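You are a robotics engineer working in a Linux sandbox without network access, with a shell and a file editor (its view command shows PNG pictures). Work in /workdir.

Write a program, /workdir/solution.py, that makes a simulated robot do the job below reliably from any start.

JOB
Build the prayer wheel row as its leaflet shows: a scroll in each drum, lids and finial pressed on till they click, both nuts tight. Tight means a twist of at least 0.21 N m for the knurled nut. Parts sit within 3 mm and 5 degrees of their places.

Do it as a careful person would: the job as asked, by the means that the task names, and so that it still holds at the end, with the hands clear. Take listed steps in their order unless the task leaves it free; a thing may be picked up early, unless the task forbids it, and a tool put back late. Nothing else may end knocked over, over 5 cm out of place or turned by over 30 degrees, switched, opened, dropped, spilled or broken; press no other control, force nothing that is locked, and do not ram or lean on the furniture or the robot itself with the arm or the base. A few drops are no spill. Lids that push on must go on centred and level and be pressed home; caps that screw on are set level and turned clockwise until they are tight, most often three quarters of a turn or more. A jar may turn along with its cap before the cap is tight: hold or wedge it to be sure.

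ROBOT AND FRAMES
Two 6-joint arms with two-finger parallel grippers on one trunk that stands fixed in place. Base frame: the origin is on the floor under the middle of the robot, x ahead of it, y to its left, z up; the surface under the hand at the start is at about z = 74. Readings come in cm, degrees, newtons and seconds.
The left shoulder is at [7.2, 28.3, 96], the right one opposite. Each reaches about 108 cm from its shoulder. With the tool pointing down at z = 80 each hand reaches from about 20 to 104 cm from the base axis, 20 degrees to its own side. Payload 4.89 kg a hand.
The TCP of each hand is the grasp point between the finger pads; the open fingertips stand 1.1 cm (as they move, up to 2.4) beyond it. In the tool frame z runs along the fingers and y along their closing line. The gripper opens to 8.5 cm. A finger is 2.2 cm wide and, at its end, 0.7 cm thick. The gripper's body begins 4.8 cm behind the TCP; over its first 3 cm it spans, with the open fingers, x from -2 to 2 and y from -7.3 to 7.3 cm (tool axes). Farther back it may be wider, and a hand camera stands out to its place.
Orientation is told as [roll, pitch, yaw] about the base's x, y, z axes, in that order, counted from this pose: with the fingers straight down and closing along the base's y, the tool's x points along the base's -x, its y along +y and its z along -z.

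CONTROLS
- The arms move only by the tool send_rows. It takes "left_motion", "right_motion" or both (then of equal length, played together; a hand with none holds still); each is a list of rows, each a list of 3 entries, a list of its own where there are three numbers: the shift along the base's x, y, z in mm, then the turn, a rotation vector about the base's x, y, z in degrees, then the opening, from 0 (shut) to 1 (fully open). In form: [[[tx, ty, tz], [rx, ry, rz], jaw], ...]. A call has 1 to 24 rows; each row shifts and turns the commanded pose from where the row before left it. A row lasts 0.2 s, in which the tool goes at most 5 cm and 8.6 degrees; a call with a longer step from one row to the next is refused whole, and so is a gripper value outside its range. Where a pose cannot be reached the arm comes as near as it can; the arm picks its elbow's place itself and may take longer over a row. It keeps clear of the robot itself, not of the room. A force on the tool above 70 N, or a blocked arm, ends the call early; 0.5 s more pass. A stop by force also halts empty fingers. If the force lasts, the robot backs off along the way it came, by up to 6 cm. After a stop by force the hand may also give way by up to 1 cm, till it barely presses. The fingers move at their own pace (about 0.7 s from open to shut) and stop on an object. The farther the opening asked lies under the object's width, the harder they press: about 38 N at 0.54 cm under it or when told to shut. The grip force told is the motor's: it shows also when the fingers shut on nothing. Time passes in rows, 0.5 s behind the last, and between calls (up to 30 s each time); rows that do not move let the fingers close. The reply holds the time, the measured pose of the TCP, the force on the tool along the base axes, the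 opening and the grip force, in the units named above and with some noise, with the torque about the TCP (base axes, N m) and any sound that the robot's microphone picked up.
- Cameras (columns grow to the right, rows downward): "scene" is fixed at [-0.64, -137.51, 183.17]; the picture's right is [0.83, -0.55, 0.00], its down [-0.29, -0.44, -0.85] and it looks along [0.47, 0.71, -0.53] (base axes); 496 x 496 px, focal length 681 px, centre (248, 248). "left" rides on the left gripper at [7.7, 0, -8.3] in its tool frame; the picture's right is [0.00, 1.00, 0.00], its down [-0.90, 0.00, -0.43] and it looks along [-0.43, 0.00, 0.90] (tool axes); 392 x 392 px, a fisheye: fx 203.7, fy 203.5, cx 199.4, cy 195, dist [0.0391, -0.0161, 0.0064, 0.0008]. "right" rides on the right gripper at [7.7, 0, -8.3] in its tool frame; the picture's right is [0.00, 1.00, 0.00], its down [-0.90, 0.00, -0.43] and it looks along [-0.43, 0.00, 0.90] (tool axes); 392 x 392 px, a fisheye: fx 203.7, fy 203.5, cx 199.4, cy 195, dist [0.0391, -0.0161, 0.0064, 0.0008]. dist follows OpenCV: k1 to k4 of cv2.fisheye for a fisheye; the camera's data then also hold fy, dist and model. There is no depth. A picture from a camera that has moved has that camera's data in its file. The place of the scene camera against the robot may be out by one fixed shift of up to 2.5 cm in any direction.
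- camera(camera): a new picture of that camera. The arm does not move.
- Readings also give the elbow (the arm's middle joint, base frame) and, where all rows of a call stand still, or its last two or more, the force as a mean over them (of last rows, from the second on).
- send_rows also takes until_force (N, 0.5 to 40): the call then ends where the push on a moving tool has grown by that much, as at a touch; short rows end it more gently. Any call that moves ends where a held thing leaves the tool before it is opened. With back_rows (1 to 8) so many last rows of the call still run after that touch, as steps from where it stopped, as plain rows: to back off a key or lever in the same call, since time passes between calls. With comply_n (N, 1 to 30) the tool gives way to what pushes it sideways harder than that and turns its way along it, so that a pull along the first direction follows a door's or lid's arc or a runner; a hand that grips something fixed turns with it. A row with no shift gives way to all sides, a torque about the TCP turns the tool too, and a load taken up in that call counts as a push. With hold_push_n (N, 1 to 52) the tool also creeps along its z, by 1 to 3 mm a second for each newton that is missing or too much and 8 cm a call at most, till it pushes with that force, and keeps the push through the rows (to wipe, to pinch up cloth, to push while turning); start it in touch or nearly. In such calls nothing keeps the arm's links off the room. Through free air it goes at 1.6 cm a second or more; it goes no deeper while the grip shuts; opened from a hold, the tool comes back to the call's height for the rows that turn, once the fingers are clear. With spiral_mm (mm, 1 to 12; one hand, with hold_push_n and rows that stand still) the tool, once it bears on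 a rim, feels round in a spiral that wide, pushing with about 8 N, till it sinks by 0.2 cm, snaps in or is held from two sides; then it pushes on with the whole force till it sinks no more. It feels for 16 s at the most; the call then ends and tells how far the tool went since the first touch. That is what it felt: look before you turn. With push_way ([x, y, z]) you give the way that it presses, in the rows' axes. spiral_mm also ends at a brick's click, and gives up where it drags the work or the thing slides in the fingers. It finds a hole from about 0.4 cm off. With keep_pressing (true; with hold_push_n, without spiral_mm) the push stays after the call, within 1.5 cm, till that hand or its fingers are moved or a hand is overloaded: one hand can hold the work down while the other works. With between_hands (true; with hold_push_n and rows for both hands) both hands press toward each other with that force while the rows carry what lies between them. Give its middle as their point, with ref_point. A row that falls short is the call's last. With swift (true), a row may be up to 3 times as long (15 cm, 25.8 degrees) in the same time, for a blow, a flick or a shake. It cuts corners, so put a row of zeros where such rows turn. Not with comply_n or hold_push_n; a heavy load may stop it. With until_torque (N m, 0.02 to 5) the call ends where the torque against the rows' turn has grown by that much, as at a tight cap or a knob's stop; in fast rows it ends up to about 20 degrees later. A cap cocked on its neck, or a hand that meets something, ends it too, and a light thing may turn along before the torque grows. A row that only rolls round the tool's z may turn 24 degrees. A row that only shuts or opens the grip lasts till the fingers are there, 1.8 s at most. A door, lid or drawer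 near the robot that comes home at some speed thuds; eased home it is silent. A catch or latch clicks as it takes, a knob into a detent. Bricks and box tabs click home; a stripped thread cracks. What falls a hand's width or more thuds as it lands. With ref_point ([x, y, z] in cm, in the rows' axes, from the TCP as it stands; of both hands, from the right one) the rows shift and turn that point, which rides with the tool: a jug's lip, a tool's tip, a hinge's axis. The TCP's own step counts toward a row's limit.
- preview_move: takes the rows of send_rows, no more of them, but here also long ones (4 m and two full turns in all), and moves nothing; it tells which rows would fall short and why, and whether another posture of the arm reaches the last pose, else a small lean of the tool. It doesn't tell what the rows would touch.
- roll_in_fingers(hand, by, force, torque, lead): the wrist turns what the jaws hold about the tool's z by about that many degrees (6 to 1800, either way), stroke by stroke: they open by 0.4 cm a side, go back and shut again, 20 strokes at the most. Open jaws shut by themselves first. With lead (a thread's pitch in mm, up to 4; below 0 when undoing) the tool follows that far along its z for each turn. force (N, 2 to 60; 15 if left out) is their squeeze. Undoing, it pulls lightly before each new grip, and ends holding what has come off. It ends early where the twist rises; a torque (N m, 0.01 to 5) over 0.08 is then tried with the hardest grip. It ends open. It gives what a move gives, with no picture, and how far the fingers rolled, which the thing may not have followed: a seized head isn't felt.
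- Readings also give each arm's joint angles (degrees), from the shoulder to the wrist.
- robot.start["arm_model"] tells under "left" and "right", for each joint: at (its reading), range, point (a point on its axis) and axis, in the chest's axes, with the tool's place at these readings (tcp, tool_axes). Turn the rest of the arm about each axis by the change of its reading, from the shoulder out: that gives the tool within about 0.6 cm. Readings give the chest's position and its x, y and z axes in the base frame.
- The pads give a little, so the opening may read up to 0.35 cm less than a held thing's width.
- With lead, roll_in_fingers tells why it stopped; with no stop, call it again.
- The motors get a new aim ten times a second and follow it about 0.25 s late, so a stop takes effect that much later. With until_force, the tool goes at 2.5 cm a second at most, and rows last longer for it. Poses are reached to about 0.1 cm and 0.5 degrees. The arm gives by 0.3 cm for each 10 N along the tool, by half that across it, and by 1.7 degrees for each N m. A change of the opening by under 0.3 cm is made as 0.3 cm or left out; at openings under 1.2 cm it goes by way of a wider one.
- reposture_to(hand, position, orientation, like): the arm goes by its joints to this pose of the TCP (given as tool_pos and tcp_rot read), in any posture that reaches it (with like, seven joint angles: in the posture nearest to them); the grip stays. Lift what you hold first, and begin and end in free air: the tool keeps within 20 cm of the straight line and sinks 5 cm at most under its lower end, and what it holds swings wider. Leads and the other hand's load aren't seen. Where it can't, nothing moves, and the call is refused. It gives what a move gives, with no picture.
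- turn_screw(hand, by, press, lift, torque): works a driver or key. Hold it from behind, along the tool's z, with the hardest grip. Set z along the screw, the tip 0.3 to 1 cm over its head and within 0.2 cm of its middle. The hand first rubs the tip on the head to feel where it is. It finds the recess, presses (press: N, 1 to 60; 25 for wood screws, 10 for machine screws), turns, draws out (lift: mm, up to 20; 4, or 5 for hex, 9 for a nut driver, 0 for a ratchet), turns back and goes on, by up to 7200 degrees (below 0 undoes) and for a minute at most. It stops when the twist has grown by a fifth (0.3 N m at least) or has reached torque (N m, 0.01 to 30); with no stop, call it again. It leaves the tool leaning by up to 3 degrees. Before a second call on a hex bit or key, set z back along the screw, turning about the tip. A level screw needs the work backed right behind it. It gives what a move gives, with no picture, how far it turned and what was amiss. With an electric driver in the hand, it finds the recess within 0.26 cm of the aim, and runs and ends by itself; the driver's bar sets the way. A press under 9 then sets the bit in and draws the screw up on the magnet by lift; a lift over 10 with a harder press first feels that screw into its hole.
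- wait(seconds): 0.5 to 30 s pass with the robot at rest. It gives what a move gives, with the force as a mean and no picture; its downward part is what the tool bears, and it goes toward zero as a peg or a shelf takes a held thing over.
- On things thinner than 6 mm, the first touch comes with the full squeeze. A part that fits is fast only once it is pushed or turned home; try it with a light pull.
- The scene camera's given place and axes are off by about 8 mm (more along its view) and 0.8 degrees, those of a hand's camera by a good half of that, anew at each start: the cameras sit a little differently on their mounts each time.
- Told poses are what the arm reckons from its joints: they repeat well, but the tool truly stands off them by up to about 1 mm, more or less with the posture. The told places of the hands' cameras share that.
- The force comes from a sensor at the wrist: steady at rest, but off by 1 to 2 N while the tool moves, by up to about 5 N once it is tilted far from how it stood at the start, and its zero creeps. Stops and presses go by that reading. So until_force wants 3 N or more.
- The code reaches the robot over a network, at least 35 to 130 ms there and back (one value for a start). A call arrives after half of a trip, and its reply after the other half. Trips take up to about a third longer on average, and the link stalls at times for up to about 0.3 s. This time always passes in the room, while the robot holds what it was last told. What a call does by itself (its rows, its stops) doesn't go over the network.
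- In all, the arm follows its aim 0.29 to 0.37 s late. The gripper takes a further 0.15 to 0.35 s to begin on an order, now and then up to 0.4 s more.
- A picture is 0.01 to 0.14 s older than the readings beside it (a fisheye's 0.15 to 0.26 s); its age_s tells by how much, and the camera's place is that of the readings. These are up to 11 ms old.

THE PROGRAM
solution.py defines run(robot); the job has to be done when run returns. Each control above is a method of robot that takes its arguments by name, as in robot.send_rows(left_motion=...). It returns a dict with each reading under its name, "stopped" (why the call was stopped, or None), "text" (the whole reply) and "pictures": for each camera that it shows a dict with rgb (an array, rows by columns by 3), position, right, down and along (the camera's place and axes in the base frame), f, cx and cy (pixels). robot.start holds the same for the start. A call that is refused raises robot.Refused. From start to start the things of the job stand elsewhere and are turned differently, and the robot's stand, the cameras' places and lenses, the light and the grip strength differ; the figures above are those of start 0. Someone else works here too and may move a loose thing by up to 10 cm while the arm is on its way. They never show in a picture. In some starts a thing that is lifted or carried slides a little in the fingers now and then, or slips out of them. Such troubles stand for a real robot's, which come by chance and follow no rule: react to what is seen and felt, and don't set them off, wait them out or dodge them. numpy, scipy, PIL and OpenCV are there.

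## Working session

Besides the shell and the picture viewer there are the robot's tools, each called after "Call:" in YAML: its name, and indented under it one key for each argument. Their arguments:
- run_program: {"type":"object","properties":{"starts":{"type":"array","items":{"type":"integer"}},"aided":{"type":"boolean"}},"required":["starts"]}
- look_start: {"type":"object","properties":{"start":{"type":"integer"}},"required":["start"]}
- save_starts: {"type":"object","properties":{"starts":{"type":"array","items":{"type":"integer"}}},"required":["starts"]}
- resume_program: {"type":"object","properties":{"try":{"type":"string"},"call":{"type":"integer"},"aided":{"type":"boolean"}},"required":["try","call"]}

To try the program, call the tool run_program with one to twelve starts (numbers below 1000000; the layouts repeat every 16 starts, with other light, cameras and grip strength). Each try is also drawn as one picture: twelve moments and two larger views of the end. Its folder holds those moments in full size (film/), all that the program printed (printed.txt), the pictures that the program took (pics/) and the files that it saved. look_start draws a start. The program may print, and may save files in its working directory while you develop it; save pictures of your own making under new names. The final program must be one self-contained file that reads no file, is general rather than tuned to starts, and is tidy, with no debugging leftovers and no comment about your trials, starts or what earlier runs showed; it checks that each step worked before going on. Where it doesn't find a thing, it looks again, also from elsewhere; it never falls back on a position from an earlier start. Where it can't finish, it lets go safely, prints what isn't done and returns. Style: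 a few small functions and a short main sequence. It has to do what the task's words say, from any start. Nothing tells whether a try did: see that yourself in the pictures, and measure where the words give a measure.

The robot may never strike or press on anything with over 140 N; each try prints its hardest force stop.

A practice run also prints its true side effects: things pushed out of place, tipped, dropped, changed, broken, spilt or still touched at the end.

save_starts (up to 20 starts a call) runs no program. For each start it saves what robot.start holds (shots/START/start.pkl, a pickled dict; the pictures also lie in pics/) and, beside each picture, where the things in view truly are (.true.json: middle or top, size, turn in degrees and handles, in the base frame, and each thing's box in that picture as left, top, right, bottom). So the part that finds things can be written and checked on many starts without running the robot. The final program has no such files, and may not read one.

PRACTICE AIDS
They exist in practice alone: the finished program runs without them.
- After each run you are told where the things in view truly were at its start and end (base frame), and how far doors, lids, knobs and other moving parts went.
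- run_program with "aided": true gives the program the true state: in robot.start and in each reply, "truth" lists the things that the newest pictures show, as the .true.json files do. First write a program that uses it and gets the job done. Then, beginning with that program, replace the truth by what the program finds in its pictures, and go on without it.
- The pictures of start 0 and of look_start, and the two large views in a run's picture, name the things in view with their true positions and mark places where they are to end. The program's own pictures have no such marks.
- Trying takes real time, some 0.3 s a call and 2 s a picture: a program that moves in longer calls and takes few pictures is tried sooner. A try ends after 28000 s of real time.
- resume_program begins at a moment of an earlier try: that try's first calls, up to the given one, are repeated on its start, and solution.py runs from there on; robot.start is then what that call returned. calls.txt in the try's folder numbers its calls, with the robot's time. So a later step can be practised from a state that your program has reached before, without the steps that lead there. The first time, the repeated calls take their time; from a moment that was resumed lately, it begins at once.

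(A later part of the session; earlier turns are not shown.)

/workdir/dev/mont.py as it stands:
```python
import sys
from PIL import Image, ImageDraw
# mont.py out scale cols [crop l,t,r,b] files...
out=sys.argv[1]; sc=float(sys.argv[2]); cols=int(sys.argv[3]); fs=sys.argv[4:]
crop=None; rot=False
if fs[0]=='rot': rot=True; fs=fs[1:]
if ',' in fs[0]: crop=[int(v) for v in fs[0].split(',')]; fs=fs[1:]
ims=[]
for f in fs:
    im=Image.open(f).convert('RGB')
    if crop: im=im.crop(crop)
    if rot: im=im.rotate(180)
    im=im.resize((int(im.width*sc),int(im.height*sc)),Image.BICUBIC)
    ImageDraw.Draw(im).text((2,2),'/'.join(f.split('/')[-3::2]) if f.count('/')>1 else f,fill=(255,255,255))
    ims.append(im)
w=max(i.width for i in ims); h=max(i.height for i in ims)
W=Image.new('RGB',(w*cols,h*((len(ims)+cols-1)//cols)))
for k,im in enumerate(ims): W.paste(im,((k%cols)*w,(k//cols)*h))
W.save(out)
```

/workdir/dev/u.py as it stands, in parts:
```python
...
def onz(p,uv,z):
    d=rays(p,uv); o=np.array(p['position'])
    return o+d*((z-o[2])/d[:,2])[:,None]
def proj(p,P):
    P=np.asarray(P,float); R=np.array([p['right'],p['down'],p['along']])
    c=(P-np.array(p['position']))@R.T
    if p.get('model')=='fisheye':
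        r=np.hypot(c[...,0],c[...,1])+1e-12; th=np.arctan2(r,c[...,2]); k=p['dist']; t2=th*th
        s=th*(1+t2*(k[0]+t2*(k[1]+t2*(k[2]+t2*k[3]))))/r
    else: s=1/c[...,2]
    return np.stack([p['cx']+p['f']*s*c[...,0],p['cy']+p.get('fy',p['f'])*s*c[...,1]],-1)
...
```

View /tmp/a.png

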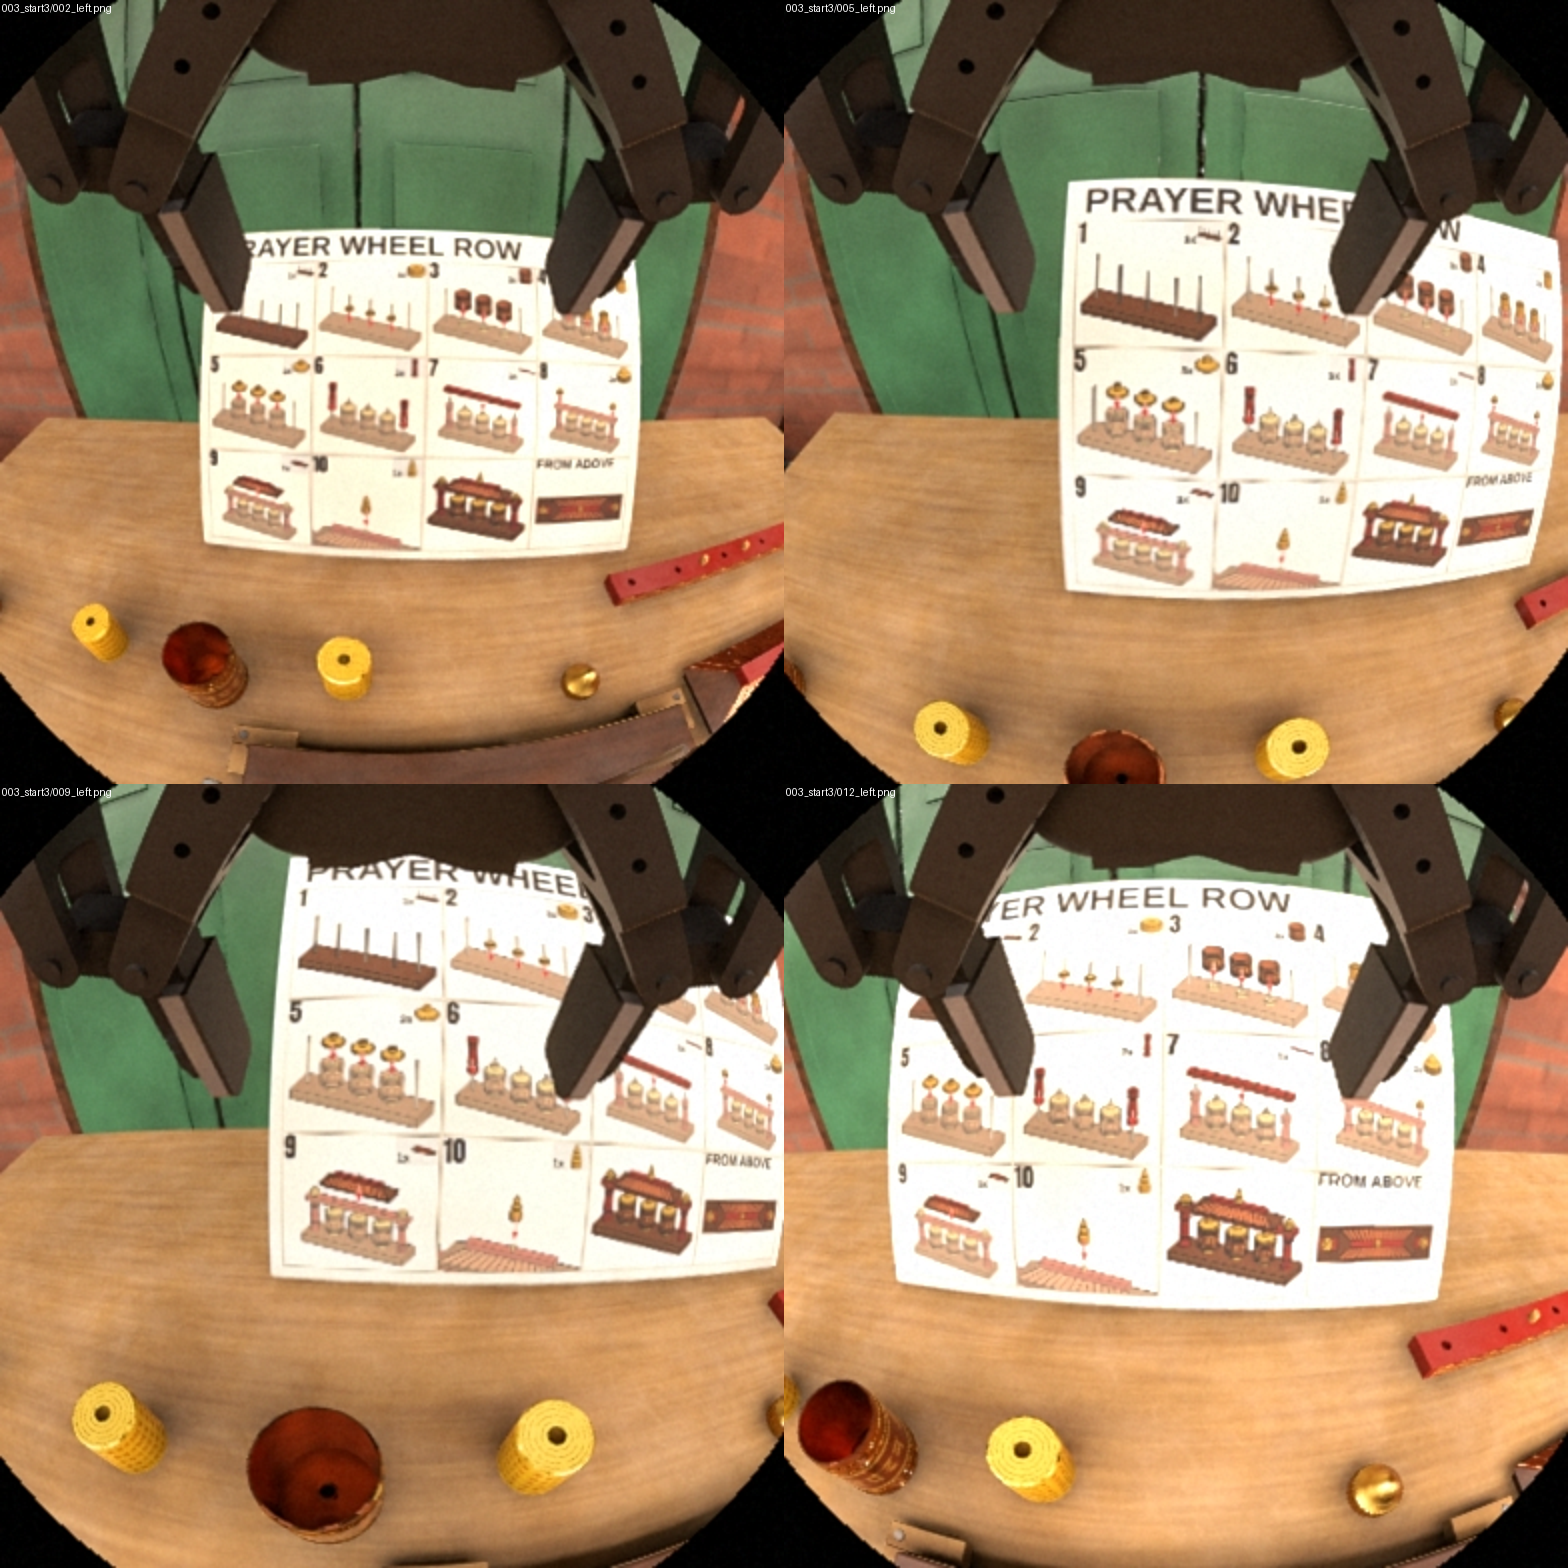

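```bash
cd /workdir/dev; P=../runs/003_start3/pics; python3 mont.py /tmp/a.png 2 2 rot $P/016_left.png $P/019_left.png $P/024_right.png $P/027_right.png
```

```text
(no output)
```

View /tmp/a.png

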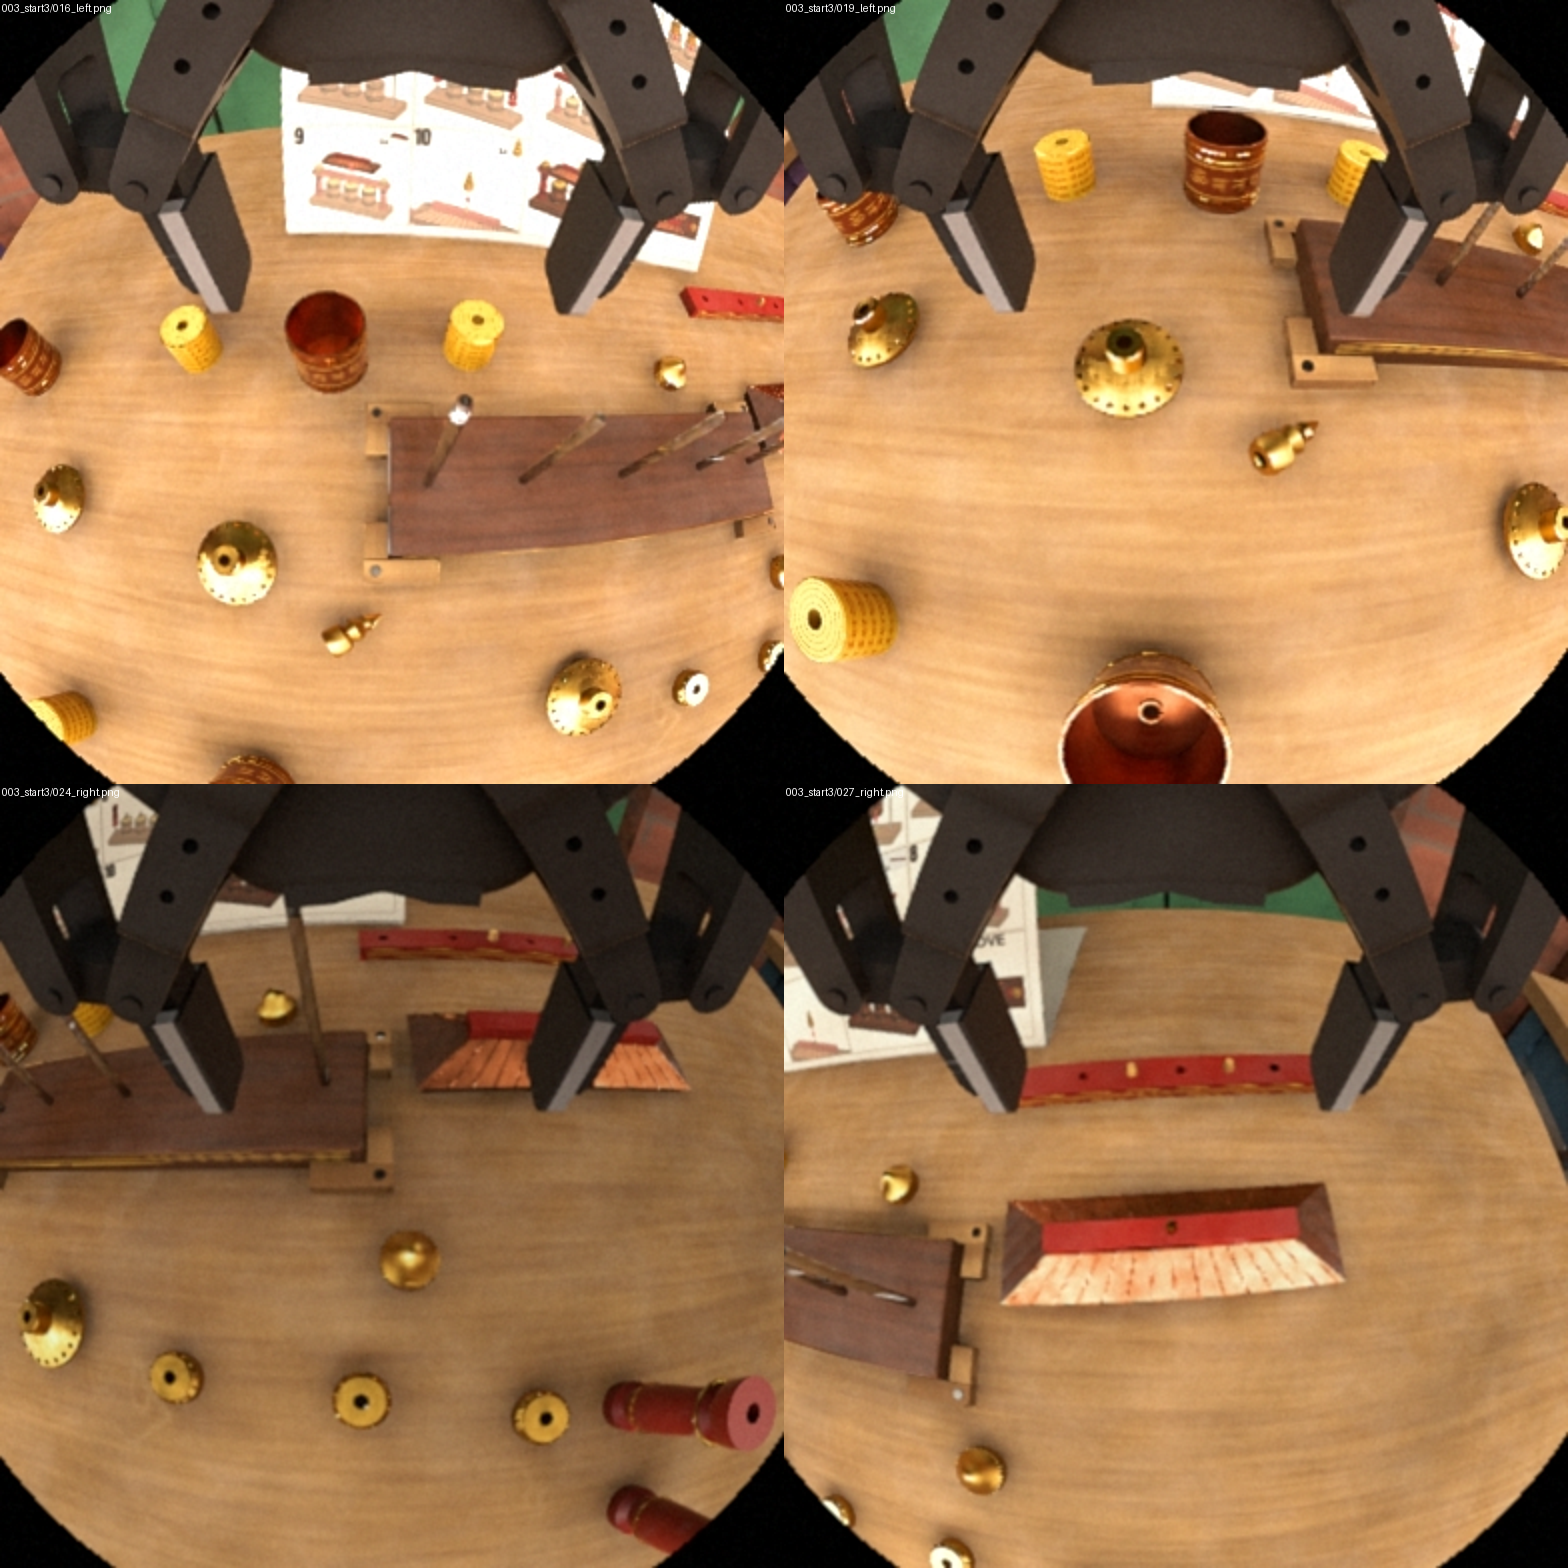

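```bash
cd /workdir; cat > dev/xlib.py <<'E'
import numpy as np, pickle
from scipy.spatial.transform import Rotation as Rot
DOWN=np.diag([-1.,1,-1])
def rpy(*a): return Rot.from_euler('xyz',a,degrees=True)
class X:
    def __init__(s,robot): s.robot=robot; s.r=robot.start; s.log=[]
    def pose(s,h): return np.array(s.r[h+'_tool_pos']), rpy(*s.r[h+'_tcp_rot'])
    def show(s,h,tag=''):
        r=s.r; extra={k:v for k,v in r.items() if k not in('text','truth','pictures','time','stopped','chest position','chest axes','arm_model') and not k.startswith(('left_','right_')) and 'allow' not in k}
        print(tag,r['time'],h,r[h+'_tool_pos'],r[h+'_tcp_rot'],'F',r[h+'_ft_force'],'T',r[h+'_wrist_torque'],'op',r[h+'_opening'],r[h+'_grip_force'],r['stopped'],extra)
    def rows(s,h,rows,**k):
        s.r=s.robot.send_rows(**{h+'_motion':rows},**k); return s.r
    def go(s,h,p,o=None,jaw=1.0,still=2,step=3.5,**k):
        p0,R0=s.pose(h); R1=R0 if o is None else (o if isinstance(o,Rot) else rpy(*o))
        d=np.array(p)-p0; rv=(R1*R0.inv()).as_rotvec(degrees=True)
        n=int(max(np.linalg.norm(d)/step,np.linalg.norm(rv)/8))+1
        rows=[[list(d*10/n),list(rv/n),jaw]]*n+[[[0,0,0],[0,0,0],jaw]]*still
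        while rows:
            s.rows(h,rows[:24],**k); rows=rows[24:]
            if s.r['stopped']: break
    def jaw(s,h,j,n=5): s.rows(h,[[[0,0,0],[0,0,0],j]]*n)
    def pic(s,h,tag=''):
        p=s.robot.camera(camera=h); q=p['pictures'][h]
        s.log.append(dict(tag=tag,h=h,pic=q,r={k:v for k,v in s.r.items() if k not in('pictures',)},truth=p.get('truth')))
        return q
    def save(s): pickle.dump(s.log,open('log.pkl','wb'))
    def camat(s,h,c,o,**k):
        R=rpy(*o); s.go(h,np.array(c)-R.as_matrix()@DOWN@np.array([7.7,0,-8.3]),R,**k)
E
cat > dev/e1.py <<'E'
def run(robot):
    x=X(robot); h='left'
    x.go(h,[70,32,95],[0,0,0]); x.show(h,'go')
    for i in range(3): x.jaw(h,1,2); x.show(h,'zero')
    for i in range(5): x.rows(h,[[[0.2,0,0],[0,0,0],1]]); x.show(h,'+x.2')
    for i in range(5): x.rows(h,[[[-0.2,0,0],[0,0,0],1]]); x.show(h,'-x.2')
    for i in range(4): x.rows(h,[[[0,0.5,0],[0,0,0],1]]); x.show(h,'+y.5')
    for i in range(4): x.rows(h,[[[0,-0.5,0],[0,0,0],1]]); x.show(h,'-y.5')
    for i in range(4): x.rows(h,[[[0,0,0],[0,0,0.2],1]]); x.show(h,'+yaw.2')
    for i in range(4): x.rows(h,[[[0,0,0],[0,0,-0.2],1]]); x.show(h,'-yaw.2')
    for i in range(3): x.rows(h,[[[0,0,0],[0,0.2,0],1]]); x.show(h,'+pitch.2')
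    for i in range(3): x.go(h,[70,32,95],[0,0,0]); x.show(h,'correct')
    S=np.array([65.1,34.5,77.8])
    for yaw in (-150,-75,0,75,150):
        x.go(h,S+[0,0,7],[0,0,yaw]); x.show(h); x.pic(h,'cal')
    for yaw in (120,0,-120):
        x.go(h,S+[0,0,18],[0,0,yaw]); x.show(h); x.pic(h,'cal')
    for o in ([0,-25,0],[0,25,0],[25,0,0],[-25,0,0]):
        x.go(h,S+[0,0,9],o); x.show(h); x.pic(h,'cal')
    x.go(h,S+[0,0,15],[0,0,0])
    x.save()
E
cat dev/xlib.py dev/e1.py > solution.py
```

```text
(no output)
```

Call:
run_program:
  starts: [3]

```text
start 3: the program ran to its end; ended at 76 s after 61 calls; force stops 0; side effects: none; picture: runs/004_start3/film.png
truly, at the start (base frame, cm): bearing collar middle [67.2, -7.8, 74.6], turned 152.0 degrees; copper drum middle [63.1, 21.0, 76.6], turned -73.0 degrees; prayer scroll middle [93.5, 7.1, 75.9], turned -44.0 degrees; bearing collar middle [66.9, -17.0, 74.6], turned 152.0 degrees; copper drum middle [92.2, 17.0, 76.6], turned -155.0 degrees; prayer scroll middle [93.3, 27.5, 75.9], turned 14.0 degrees; bearing collar middle [65.6, -25.4, 74.6], turned 13.0 degrees; copper drum middle [91.9, 44.2, 76.6], turned 95.0 degrees; prayer scroll middle [65.1, 34.5, 75.9], turned 147.0 degrees; turned post middle [59.6, -30.5, 78.5], turned -151.0 degrees; turned post middle [65.4, -30.3, 78.5], turned -175.0 degrees; top beam middle [100.3, -30.7, 75.1], turned -87.0 degrees; ridged roof middle [87.6, -30.0, 76.2], turned -86.0 degrees; drum lid middle [80.9, 37.4, 75.4], turned -176.0 degrees; drum lid middle [68.9, 1.0, 75.4], turned -135.0 degrees; drum lid middle [78.1, 22.3, 75.4], turned 72.0 degrees
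truly, at the end (base frame, cm): bearing collar middle [67.2, -7.8, 74.6], turned 152.0 degrees; copper drum middle [63.1, 21.0, 76.6], turned -73.0 degrees; prayer scroll middle [93.5, 7.1, 75.9], turned -44.0 degrees; bearing collar middle [66.9, -17.0, 74.6], turned 152.0 degrees; copper drum middle [92.2, 17.0, 76.6], turned -155.0 degrees; prayer scroll middle [93.3, 27.5, 75.9], turned 14.0 degrees; bearing collar middle [65.6, -25.4, 74.6], turned 13.0 degrees; copper drum middle [91.9, 44.2, 76.6], turned 95.0 degrees; prayer scroll middle [65.1, 34.5, 75.9], turned 147.0 degrees; turned post middle [59.6, -30.5, 78.5], turned -151.0 degrees; turned post middle [65.4, -30.3, 78.5], turned -175.0 degrees; top beam middle [100.3, -30.7, 75.1], turned -87.0 degrees; ridged roof middle [87.6, -30.0, 76.2], turned -86.0 degrees; drum lid middle [80.9, 37.4, 75.4], turned -176.0 degrees; drum lid middle [68.9, 1.0, 75.4], turned -135.0 degrees; drum lid middle [78.1, 22.3, 75.4], turned 72.0 degrees
[70.04, 32.05, 95.07] [0.0, 0.0, 0.5] F [-0.3, 0.6, -0.2] T [-0.07, -0.05, -0.01] op 8.51 0.1 None {}
-yaw.2 26.7 left [70.04, 32.05, 95.07] [0.0, 0.1, 0.5] F [-0.4, 0.3, -0.2] T [-0.04, -0.06, -0.01] op 8.51 0.0 None {}
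-yaw.2 27.5 left [70.04, 32.05, 95.07] [0.0, 0.1, 0.5] F [-0.3, 0.4, -0.3] T [-0.05, -0.04, 0.0] op 8.51 0.1 None {}
-yaw.2 28.4 left [70.04, 32.04, 95.07] [0.0, 0.0, 0.0] F [0.3, 0.4, -0.1] T [-0.06, 0.04, 0.0] op 8.51 0.0 None {}
+pitch.2 29.3 left [70.04, 32.04, 95.07] [0.0, 0.0, 0.0] F [0.8, 0.4, -0.3] T [-0.06, 0.12, -0.01] op 8.51 0.0 None {}
+pitch.2 30.1 left [70.04, 32.04, 95.07] [0.0, 0.1, 0.0] F [0.7, 0.5, 0.1] T [-0.06, 0.1, -0.01] op 8.51 0.0 None {}
+pitch.2 31.0 left [70.04, 32.04, 95.08] [-0.2, 0.8, 0.0] F [-0.1, 1.1, 0.1] T [-0.17, -0.02, 0.0] op 8.51 0.1 None {}
correct 32.2 left [69.95, 31.94, 95.01] [0.0, -0.1, 0.1] F [0.0, -0.4, 0.1] T [0.06, 0.0, 0.0] op 8.51 0.1 None {}
correct 33.5 left [70.03, 32.04, 95.0] [0.0, -0.1, 0.1] F [1.0, -0.4, 0.5] T [0.05, 0.14, -0.02] op 8.51 0.0 None {}
correct 34.8 left [70.03, 32.04, 95.0] [0.0, -0.1, 0.1] F [0.9, 0.0, 0.4] T [0.0, 0.12, -0.02] op 8.51 0.1 None {}
 39.7 left [65.01, 34.45, 84.75] [0.3, -0.1, -150.2] F [0.6, 0.6, 0.9] T [-0.08, 0.08, -0.01] op 8.51 0.1 None {}
 42.8 left [65.17, 34.44, 84.7] [0.0, 0.0, -75.1] F [1.3, 0.3, 0.2] T [-0.04, 0.19, -0.01] op 8.51 0.1 None {}
 46.0 left [65.06, 34.48, 84.79] [0.1, 0.1, -0.2] F [0.5, 0.4, 0.1] T [-0.05, 0.08, -0.01] op 8.51 0.0 None {}
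 49.1 left [65.04, 34.51, 84.83] [-0.1, -0.1, 75.4] F [1.4, 0.1, 0.6] T [-0.02, 0.2, -0.01] op 8.51 0.0 None {}
 52.3 left [65.13, 34.57, 84.84] [-0.1, 0.2, 149.8] F [0.1, 0.6, 0.1] T [-0.08, 0.02, -0.01] op 8.51 0.0 None {}
 54.2 left [65.07, 34.51, 95.82] [0.0, -0.3, 119.9] F [-0.1, 0.1, -0.1] T [0.0, -0.01, 0.0] op 8.51 0.1 None {}
 58.4 left [65.09, 34.52, 95.79] [-0.2, 0.1, 0.2] F [0.2, 0.2, 0.1] T [-0.04, 0.03, -0.01] op 8.51 0.0 None {}
 62.7 left [65.09, 34.52, 95.78] [0.0, 0.0, -119.9] F [0.7, 1.1, -0.2] T [-0.16, 0.11, -0.01] op 8.51 0.1 None {}
 67.1 left [65.13, 34.47, 86.77] [0.0, -24.9, -0.3] F [-0.1, -0.1, 1.6] T [0.04, 0.08, 0.01] op 8.51 0.1 None {}
 69.7 left [65.14, 34.48, 86.89] [0.2, 24.8, -0.1] F [1.4, -0.2, -0.8] T [0.01, 0.21, 0.0] op 8.51 0.0 None {}
 71.8 left [65.04, 34.51, 86.71] [25.0, 0.1, 0.5] F [0.1, -1.6, -1.2] T [0.27, -0.02, 0.01] op 8.51 0.1 None {}
 74.4 left [65.15, 34.52, 86.82] [-25.0, -0.2, 0.1] F [1.0, 0.7, 1.0] T [0.0, 0.15, -0.08] op 8.51 0.0 None {}
```

```bash
cd /workdir; head -30 runs/004_start3/printed.txt | cut -c1-110; ls runs/004_start3; cd dev; P=../runs/004_start3/pics; python3 mont.py /tmp/a.png 1 4 $(ls $P/*_left.png | tail -12)
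```

```text
go 2.6 left [69.98, 32.0, 95.05] [0.0, 0.1, 0.0] F [0.5, 0.1, 0.1] T [-0.02, 0.08, 0.0] op 8.51 0.2 None {}
zero 3.7 left [69.97, 32.0, 95.06] [0.0, 0.0, 0.0] F [0.6, 0.4, 0.7] T [-0.05, 0.09, 0.0] op 8.51 0.1 None {}
zero 4.8 left [69.97, 32.0, 95.06] [0.0, 0.1, 0.0] F [0.6, 0.5, 0.4] T [-0.06, 0.08, 0.0] op 8.51 0.0 None {}
zero 5.8 left [69.97, 32.0, 95.06] [0.0, 0.1, 0.0] F [0.5, 0.1, 0.3] T [-0.02, 0.07, 0.0] op 8.51 0.1 None {}
+x.2 6.7 left [69.97, 32.0, 95.06] [0.0, 0.1, 0.0] F [0.7, 0.4, 0.5] T [-0.06, 0.1, 0.0] op 8.51 0.0 None {}
+x.2 7.6 left [70.04, 32.07, 95.05] [0.0, 0.1, 0.0] F [0.9, 0.0, -0.1] T [0.01, 0.13, -0.01] op 8.51 0.0 None 
+x.2 8.4 left [70.03, 32.07, 95.05] [0.0, 0.1, 0.0] F [0.8, 0.0, -0.1] T [0.01, 0.12, -0.01] op 8.51 0.1 None 
+x.2 9.3 left [70.12, 32.0, 95.05] [0.0, 0.1, 0.0] F [0.1, 0.6, 0.6] T [-0.08, 0.02, 0.0] op 8.51 0.1 None {}
+x.2 10.2 left [70.11, 32.0, 95.04] [0.0, 0.1, 0.0] F [0.3, 0.6, 0.3] T [-0.07, 0.04, 0.0] op 8.51 0.1 None {}
-x.2 11.1 left [70.11, 32.0, 95.05] [0.0, 0.0, 0.0] F [0.5, 0.4, 0.3] T [-0.05, 0.07, 0.0] op 8.51 0.1 None {}
-x.2 11.9 left [70.11, 32.0, 95.04] [0.0, 0.1, 0.0] F [0.3, 0.5, 0.4] T [-0.06, 0.05, -0.01] op 8.51 0.1 None 
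-x.2 12.8 left [70.02, 32.07, 95.04] [0.0, 0.1, 0.0] F [0.5, -0.1, 0.3] T [0.02, 0.07, -0.01] op 8.51 0.1 None
-x.2 13.7 left [70.02, 32.07, 95.05] [0.0, 0.1, 0.0] F [0.6, 0.0, 0.1] T [0.01, 0.09, -0.01] op 8.51 0.0 None 
-x.2 14.5 left [70.02, 32.07, 95.05] [0.0, 0.1, 0.0] F [0.4, 0.0, 0.4] T [0.01, 0.07, 0.0] op 8.51 0.2 None {}
+y.5 15.4 left [70.02, 32.07, 95.05] [0.0, 0.1, 0.0] F [0.5, -0.1, 0.3] T [0.03, 0.07, 0.0] op 8.51 0.0 None {
+y.5 16.3 left [70.02, 32.07, 95.05] [0.0, 0.1, 0.0] F [0.3, 0.2, 0.4] T [-0.01, 0.05, -0.01] op 8.51 0.1 None
+y.5 17.1 left [70.01, 32.19, 95.06] [0.0, 0.1, 0.0] F [0.4, -0.2, 0.2] T [0.04, 0.06, 0.01] op 8.51 0.1 None 
+y.5 18.0 left [70.01, 32.19, 95.07] [0.0, 0.1, 0.0] F [0.3, -0.3, 0.3] T [0.06, 0.04, 0.0] op 8.51 0.0 None {
-y.5 18.9 left [70.01, 32.19, 95.07] [0.0, 0.1, 0.0] F [0.7, -0.1, 0.1] T [0.03, 0.1, 0.0] op 8.51 0.0 None {}
-y.5 19.7 left [69.94, 32.12, 95.04] [0.0, 0.1, 0.1] F [0.0, -0.3, 0.7] T [0.04, 0.0, 0.0] op 8.51 0.0 None {}
-y.5 20.6 left [70.04, 32.04, 95.08] [0.0, 0.1, 0.0] F [-0.3, 0.4, 0.1] T [-0.04, -0.04, -0.02] op 8.51 0.0 No
-y.5 21.5 left [70.04, 32.05, 95.07] [0.0, 0.1, 0.0] F [-0.2, 0.2, 0.1] T [-0.02, -0.02, -0.01] op 8.51 0.0 No
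+yaw.2 22.3 left [70.04, 32.05, 95.07] [0.0, 0.1, 0.0] F [-0.1, 0.0, 0.0] T [0.01, -0.01, -0.01] op 8.51 0.1 N
+yaw.2 23.2 left [70.04, 32.05, 95.07] [0.0, 0.1, 0.5] F [-0.2, 0.3, 0.0] T [-0.03, -0.03, 0.0] op 8.51 0.0 No
+yaw.2 24.1 left [70.04, 32.05, 95.07] [0.0, 0.1, 0.5] F [-0.3, 0.3, 0.1] T [-0.03, -0.05, -0.01] op 8.51 0.0 
+yaw.2 24.9 left [70.04, 32.05, 95.07] [0.0, 0.1, 0.5] F [-0.2, 0.2, -0.1] T [-0.03, -0.03, -0.01] op 8.51 0.0
-yaw.2 25.8 left [70.04, 32.05, 95.07] [0.0, 0.0, 0.5] F [-0.3, 0.6, -0.2] T [-0.07, -0.05, -0.01] op 8.51 0.1
-yaw.2 26.7 left [70.04, 32.05, 95.07] [0.0, 0.1, 0.5] F [-0.4, 0.3, -0.2] T [-0.04, -0.06, -0.01] op 8.51 0.0
-yaw.2 27.5 left [70.04, 32.05, 95.07] [0.0, 0.1, 0.5] F [-0.3, 0.4, -0.3] T [-0.05, -0.04, 0.0] op 8.51 0.1 N
-yaw.2 28.4 left [70.04, 32.04, 95.07] [0.0, 0.0, 0.0] F [0.3, 0.4, -0.1] T [-0.06, 0.04, 0.0] op 8.51 0.0 Non
calls.txt
film
film.png
log.pkl
pics
printed.txt
solution.py
```

View /tmp/a.png

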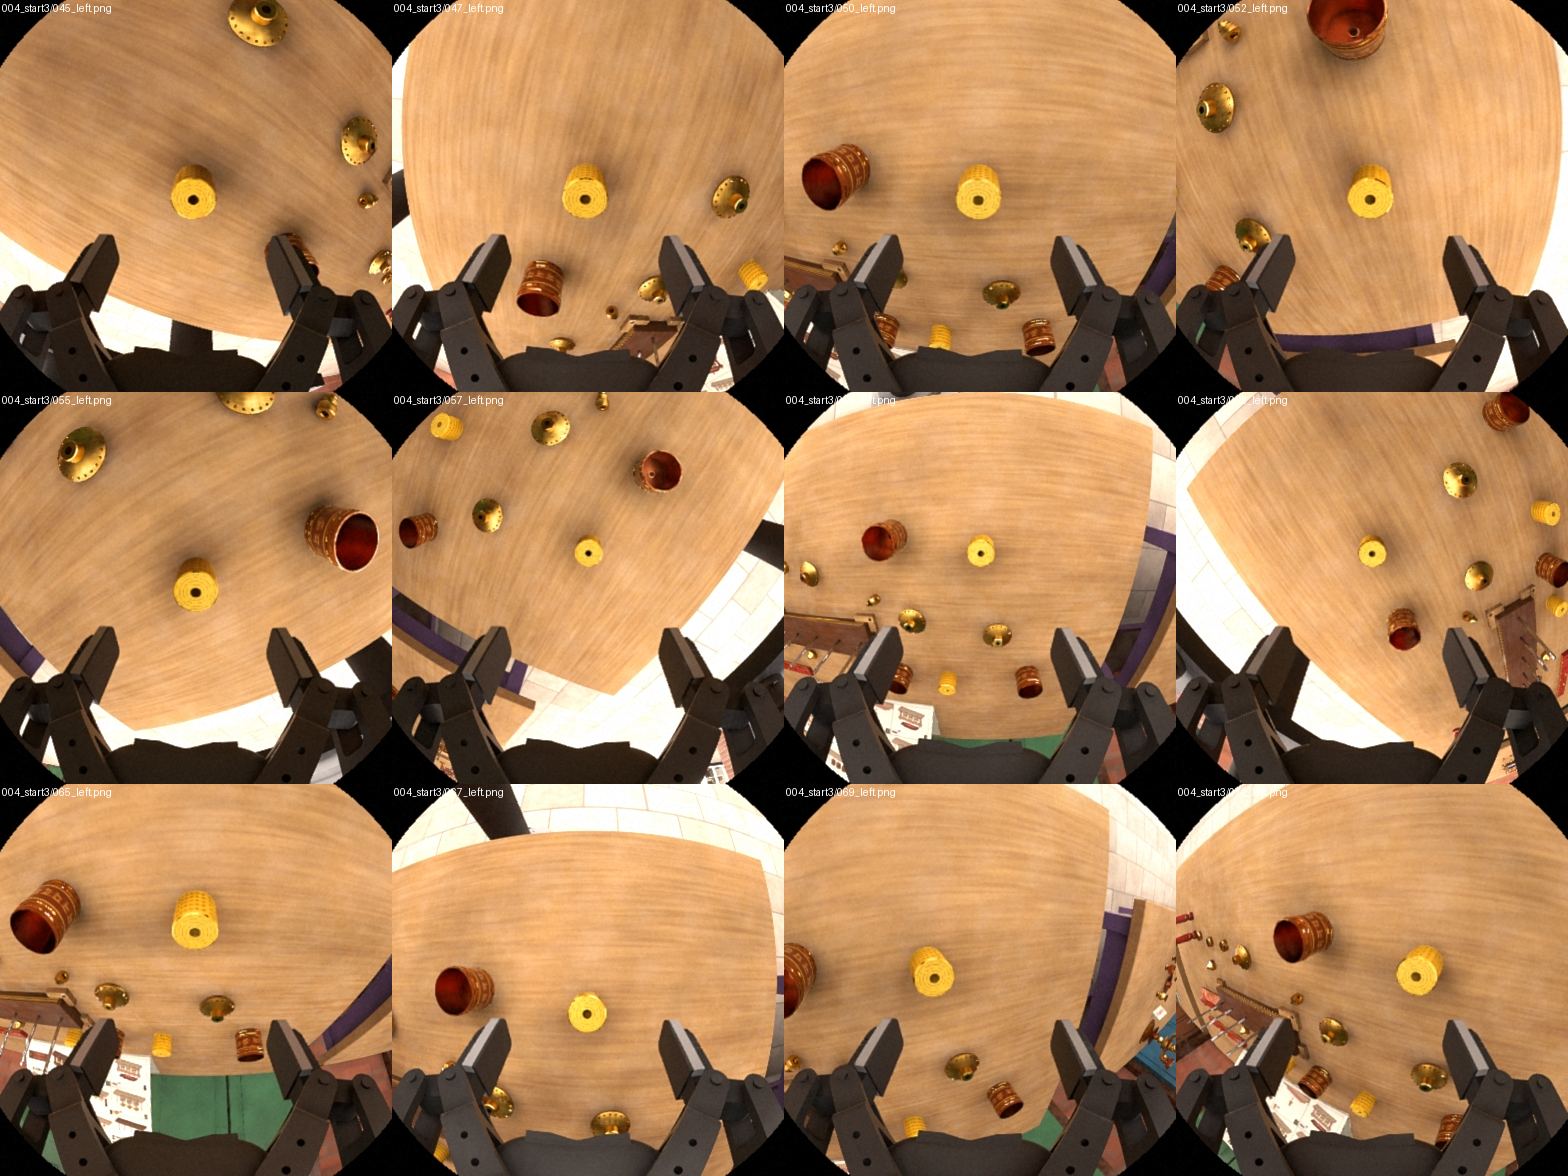

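```bash
cd /workdir/dev; cat > c1.py <<'E'
from u import *
from scipy.optimize import least_squares
from scipy.spatial.transform import Rotation as Rot
from scipy.ndimage import map_coordinates
L=pickle.load(open('../runs/004_start3/log.pkl','rb'))
def fix(p,c):
    R=np.array([p['right'],p['down'],p['along']]).T
    q=dict(p); q['position']=p['position']+R@c[:3]
    R2=R@Rot.from_rotvec(c[3:6]).as_matrix(); q['right'],q['down'],q['along']=R2.T
    if len(c)>6: q['f']=p['f']*(1+c[6]); q['fy']=p['fy']*(1+c[6])
    if len(c)>7: q['cx']=p['cx']+c[7]; q['cy']=p['cy']+c[8]
    return q
S=np.array([65.1,34.5,77.8])
uv=[]
for l in L:
    p=l['pic']; g=p['rgb'][...,1].astype(float)
    c=proj(p,S).round().astype(int)
    sub=cv2.GaussianBlur(g,(0,0),2)[c[1]-12:c[1]+13,c[0]-12:c[0]+13]
    hi=cv2.GaussianBlur(g,(0,0),6)[c[1]-12:c[1]+13,c[0]-12:c[0]+13]
    j=np.unravel_index(np.argmin(sub-hi),sub.shape); c=c+[j[1]-12,j[0]-12]
    r=int(0.38*203/np.linalg.norm(S-p['position'])+3)
    yy,xx=np.mgrid[c[1]-r:c[1]+r+1,c[0]-r:c[0]+r+1]; w=g[yy,xx]
    hi_=np.percentile(w,75); lo=w.min(); ww=np.clip((hi_*.8+lo*.2-w)/((hi_-lo)*.55),0,1)
    uv.append([(ww*xx).sum()/ww.sum(),(ww*yy).sum()/ww.sum()])
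uv=np.array(uv)
for n in (6,7):
    def res(x): return np.concatenate([proj(fix(l['pic'],x[3:]),x[:3])-u for l,u in zip(L,uv)])
    s=least_squares(res,np.r_[S,np.zeros(n)])
    print(s.x[:6].round(3),np.degrees(s.x[6:9]).round(2),s.x[9:],s.fun.std()); print(s.fun.reshape(-1,2).round(2).T)
    print('sd',(np.sqrt(np.diag(np.linalg.inv(s.jac.T@s.jac)))*s.fun.std()).round(3))
# table grain
def ortho(p,c0,half=16,res=0.1):
    a=np.arange(-half,half,res); X,Y=np.meshgrid(a+c0[0],a+c0[1])
    m=proj(p,np.stack([X,Y,np.full_like(X,74.)],-1)).astype(np.float32)
    return cv2.remap(p['rgb'],m[...,0],m[...,1],cv2.INTER_CUBIC)
def hp(im):
    g=np.log(im.astype(np.float32).sum(2)+10); return cv2.GaussianBlur(g,(0,0),1.2)-cv2.GaussianBlur(g,(0,0),6)
ims=[np.clip(128+hp(ortho(fix(L[i]['pic'],s.x[3:]),S))*2500,0,255).astype(np.uint8) for i in (0,1,2,3,5,6)]
Image.fromarray(np.vstack([np.hstack(ims[:3]),np.hstack(ims[3:])])).save('/tmp/a.png')
E
python3 c1.py
```

```text
[ 6.5139e+01  3.4474e+01  7.7703e+01  4.3800e-01 -3.6000e-02  1.0490e+00] [ 0.06  0.07 -0.09] [] 0.11998410299539636
[[ 0.14  0.05 -0.2  -0.12 -0.09  0.12 -0.13 -0.09 -0.04 -0.03  0.2   0.18]
 [-0.17  0.   -0.03 -0.11  0.28 -0.   -0.07  0.07 -0.04 -0.05  0.04  0.08]]
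sd [0.004 0.003 0.109 0.021 0.106 0.106 0.004 0.001 0.001]
[6.5138e+01 3.4474e+01 7.7723e+01 4.4000e-01 1.0000e-03 9.2400e-01] [ 0.16  0.06 -0.09] [0.00809925] 0.11935239438106535
[[ 0.14  0.04 -0.2  -0.12 -0.09  0.13 -0.13 -0.09 -0.04 -0.04  0.21  0.17]
 [-0.17 -0.01 -0.04 -0.11  0.28 -0.01 -0.08  0.07 -0.02 -0.    0.04  0.06]]
sd [0.004 0.003 0.116 0.021 0.13  0.271 0.005 0.001 0.001 0.016]
```

View /tmp/a.png

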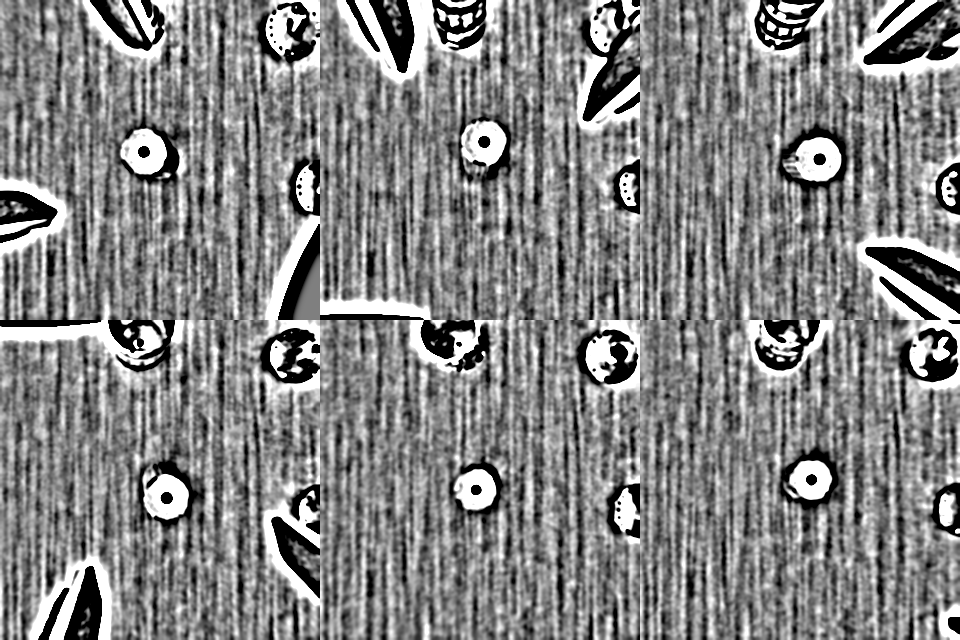

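```bash
cd /workdir/dev; cat > c2.py <<'E'
from u import *
import time,sys
from scipy.optimize import least_squares
from scipy.spatial.transform import Rotation as Rot
L=pickle.load(open('../runs/004_start3/log.pkl','rb'))
def fix(p,c):
    R=np.array([p['right'],p['down'],p['along']]).T
    q=dict(p); q['position']=p['position']+R@c[:3]
    R2=R@Rot.from_rotvec(c[3:6]).as_matrix(); q['right'],q['down'],q['along']=R2.T
    if len(c)>7: q['f']=p['f']*(1+c[7]); q['fy']=p['fy']*(1+c[7])
    if len(c)>8: q['cx']=p['cx']+c[8]; q['cy']=p['cy']+c[9]
    return q
def grain(p,c0,z,half=20,res=0.1):
    a=np.arange(-half,half,res); X,Y=np.meshgrid(a+c0[0],a+c0[1])
    m=proj(p,np.stack([X,Y,np.full_like(X,z)],-1)).astype(np.float32)
    im=cv2.remap(p['rgb'],m[...,0],m[...,1],cv2.INTER_CUBIC)
    g=np.log(im.astype(np.float32).sum(2)+10); h=cv2.GaussianBlur(g,(0,0),1.2)-cv2.GaussianBlur(g,(0,0),5)
    bad=cv2.dilate(((np.abs(h)>0.08)|(im.sum(2)<60)).astype(np.uint8),np.ones((9,9)))>0
    h[bad]=0
    return h,bad,np.stack([X,Y,np.full_like(X,z)],-1)
def calib(P,c0,n=6):
    c=np.zeros(10)
    for it,S in enumerate((25,6,4)):
        Q=[fix(p,c) for p in P]; G=[grain(q,c0,74+c[6]) for q in Q]; M=[]; H=24
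        for i in range(len(P)):
          for j in range(i):
            a,b=[],[]
            for v in range(H+S,400-H-S,32):
              for u in range(H+S,400-H-S,32):
                if G[i][1][v-H:v+H+1,u-H:u+H+1].mean()>0.05 or G[j][1][v-H:v+H+1,u-H:u+H+1].mean()>0.05: continue
                r=cv2.matchTemplate(G[j][0][v-H-S:v+H+S+1,u-H-S:u+H+S+1],G[i][0][v-H:v+H+1,u-H:u+H+1],cv2.TM_CCOEFF_NORMED)
                y,x=np.unravel_index(r.argmax(),r.shape)
                if r.max()<0.6 or min(x,y)==0 or max(x,y)==2*S: continue
                f=lambda w:(w[0]-w[2])/(2*(w[0]-2*w[1]+w[2]))
                d=np.array([x-S+f(r[y,x-1:x+2]),y-S+f(r[y-1:y+2,x]),0])*0.1
                a.append(G[i][2][v,u]); b.append(G[i][2][v,u]+d)
            if a: M.append((i,j,proj(Q[i],np.array(a)),proj(Q[j],np.array(b))))
        def res(x):
            cc=np.r_[x,np.zeros(10-len(x))]; Q=[fix(p,cc) for p in P]
            return np.concatenate([(onz(Q[i],a,74+cc[6])-onz(Q[j],b,74+cc[6]))[:,:2].ravel() for i,j,a,b in M])
        s=least_squares(res,c[:n],loss='cauchy',f_scale=0.1 if it==0 else 0.03); c[:n]=s.x
        e=s.fun.reshape(-1,2)
    print(len(e),c[:3].round(3),np.degrees(c[3:6]).round(2),c[6:].round(3),np.median(np.abs(e),0).round(3))
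    return c
if __name__=='__main__':
  for ids in ([0,1,2,3,4],[5,6,7],[0,2,4,6],[5,6,7,2],range(12),[5,7,8,9],[5,7,10,11]):
    for n in (6,7,10):
        t=time.time(); print(list(ids),n,end=' '); calib([L[i]['pic'] for i in ids],[65,34.5],n)
  print(time.time()-t)
E
python3 c2.py
```

```text
[0, 1, 2, 3, 4] 6 430 [1.925 0.265 0.846] [ 0.17 -4.97 10.18] [0. 0. 0. 0.] [0.014 0.023]
[0, 1, 2, 3, 4] 7 429 [1.857 0.567 0.376] [ 0.17 -4.81  9.84] [0.775 0.    0.    0.   ] [0.014 0.023]
[0, 1, 2, 3, 4] 10 431 [ 1.712  0.591 -0.339] [-0.32 -4.24  8.36] [ 0.938  0.022 -0.179  1.515] [0.014 0.019]
[5, 6, 7] 6 187 [ 1.223 -0.936  6.327] [ 0.21 -3.42  6.76] [0. 0. 0. 0.] [0.006 0.023]
[5, 6, 7] 7 Traceback (most recent call last):
  File "/workdir/dev/c2.py", line 48, in <module>
    t=time.time(); print(list(ids),n,end=' '); calib([L[i]['pic'] for i in ids],[65,34.5],n)
                                               ~~~~~^^^^^^^^^^^^^^^^^^^^^^^^^^^^^^^^^^^^^^^^
  File "/workdir/dev/c2.py", line 41, in calib
    s=least_squares(res,c[:n],loss='cauchy',f_scale=0.1 if it==0 else 0.03); c[:n]=s.x
    return func(*args, **kwargs)
    vector_fun = VectorFunction(
        fun_wrapped,
    ...<6 lines>...
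        workers=workers
    )
    self._update_fun()
    ~~~~~~~~~~~~~~~~^^
    self.f = self.fun_wrapped(xp_copy(self.x))
             ~~~~~~~~~~~~~~~~^^^^^^^^^^^^^^^^^
    return np.atleast_1d(self.fun(x))
                         ~~~~~~~~^^^
    return self.f(x, *self.args, **self.kwargs)
           ~~~~~~^^^^^^^^^^^^^^^^^^^^^^^^^^^^^^
  File "/workdir/dev/c2.py", line 40, in res
    return np.concatenate([(onz(Q[i],a,74+cc[6])-onz(Q[j],b,74+cc[6]))[:,:2].ravel() for i,j,a,b in M])
           ~~~~~~~~~~~~~~^^^^^^^^^^^^^^^^^^^^^^^^^^^^^^^^^^^^^^^^^^^^^^^^^^^^^^^^^^^^^^^^^^^^^^^^^^^^^^
ValueError: need at least one array to concatenate
```

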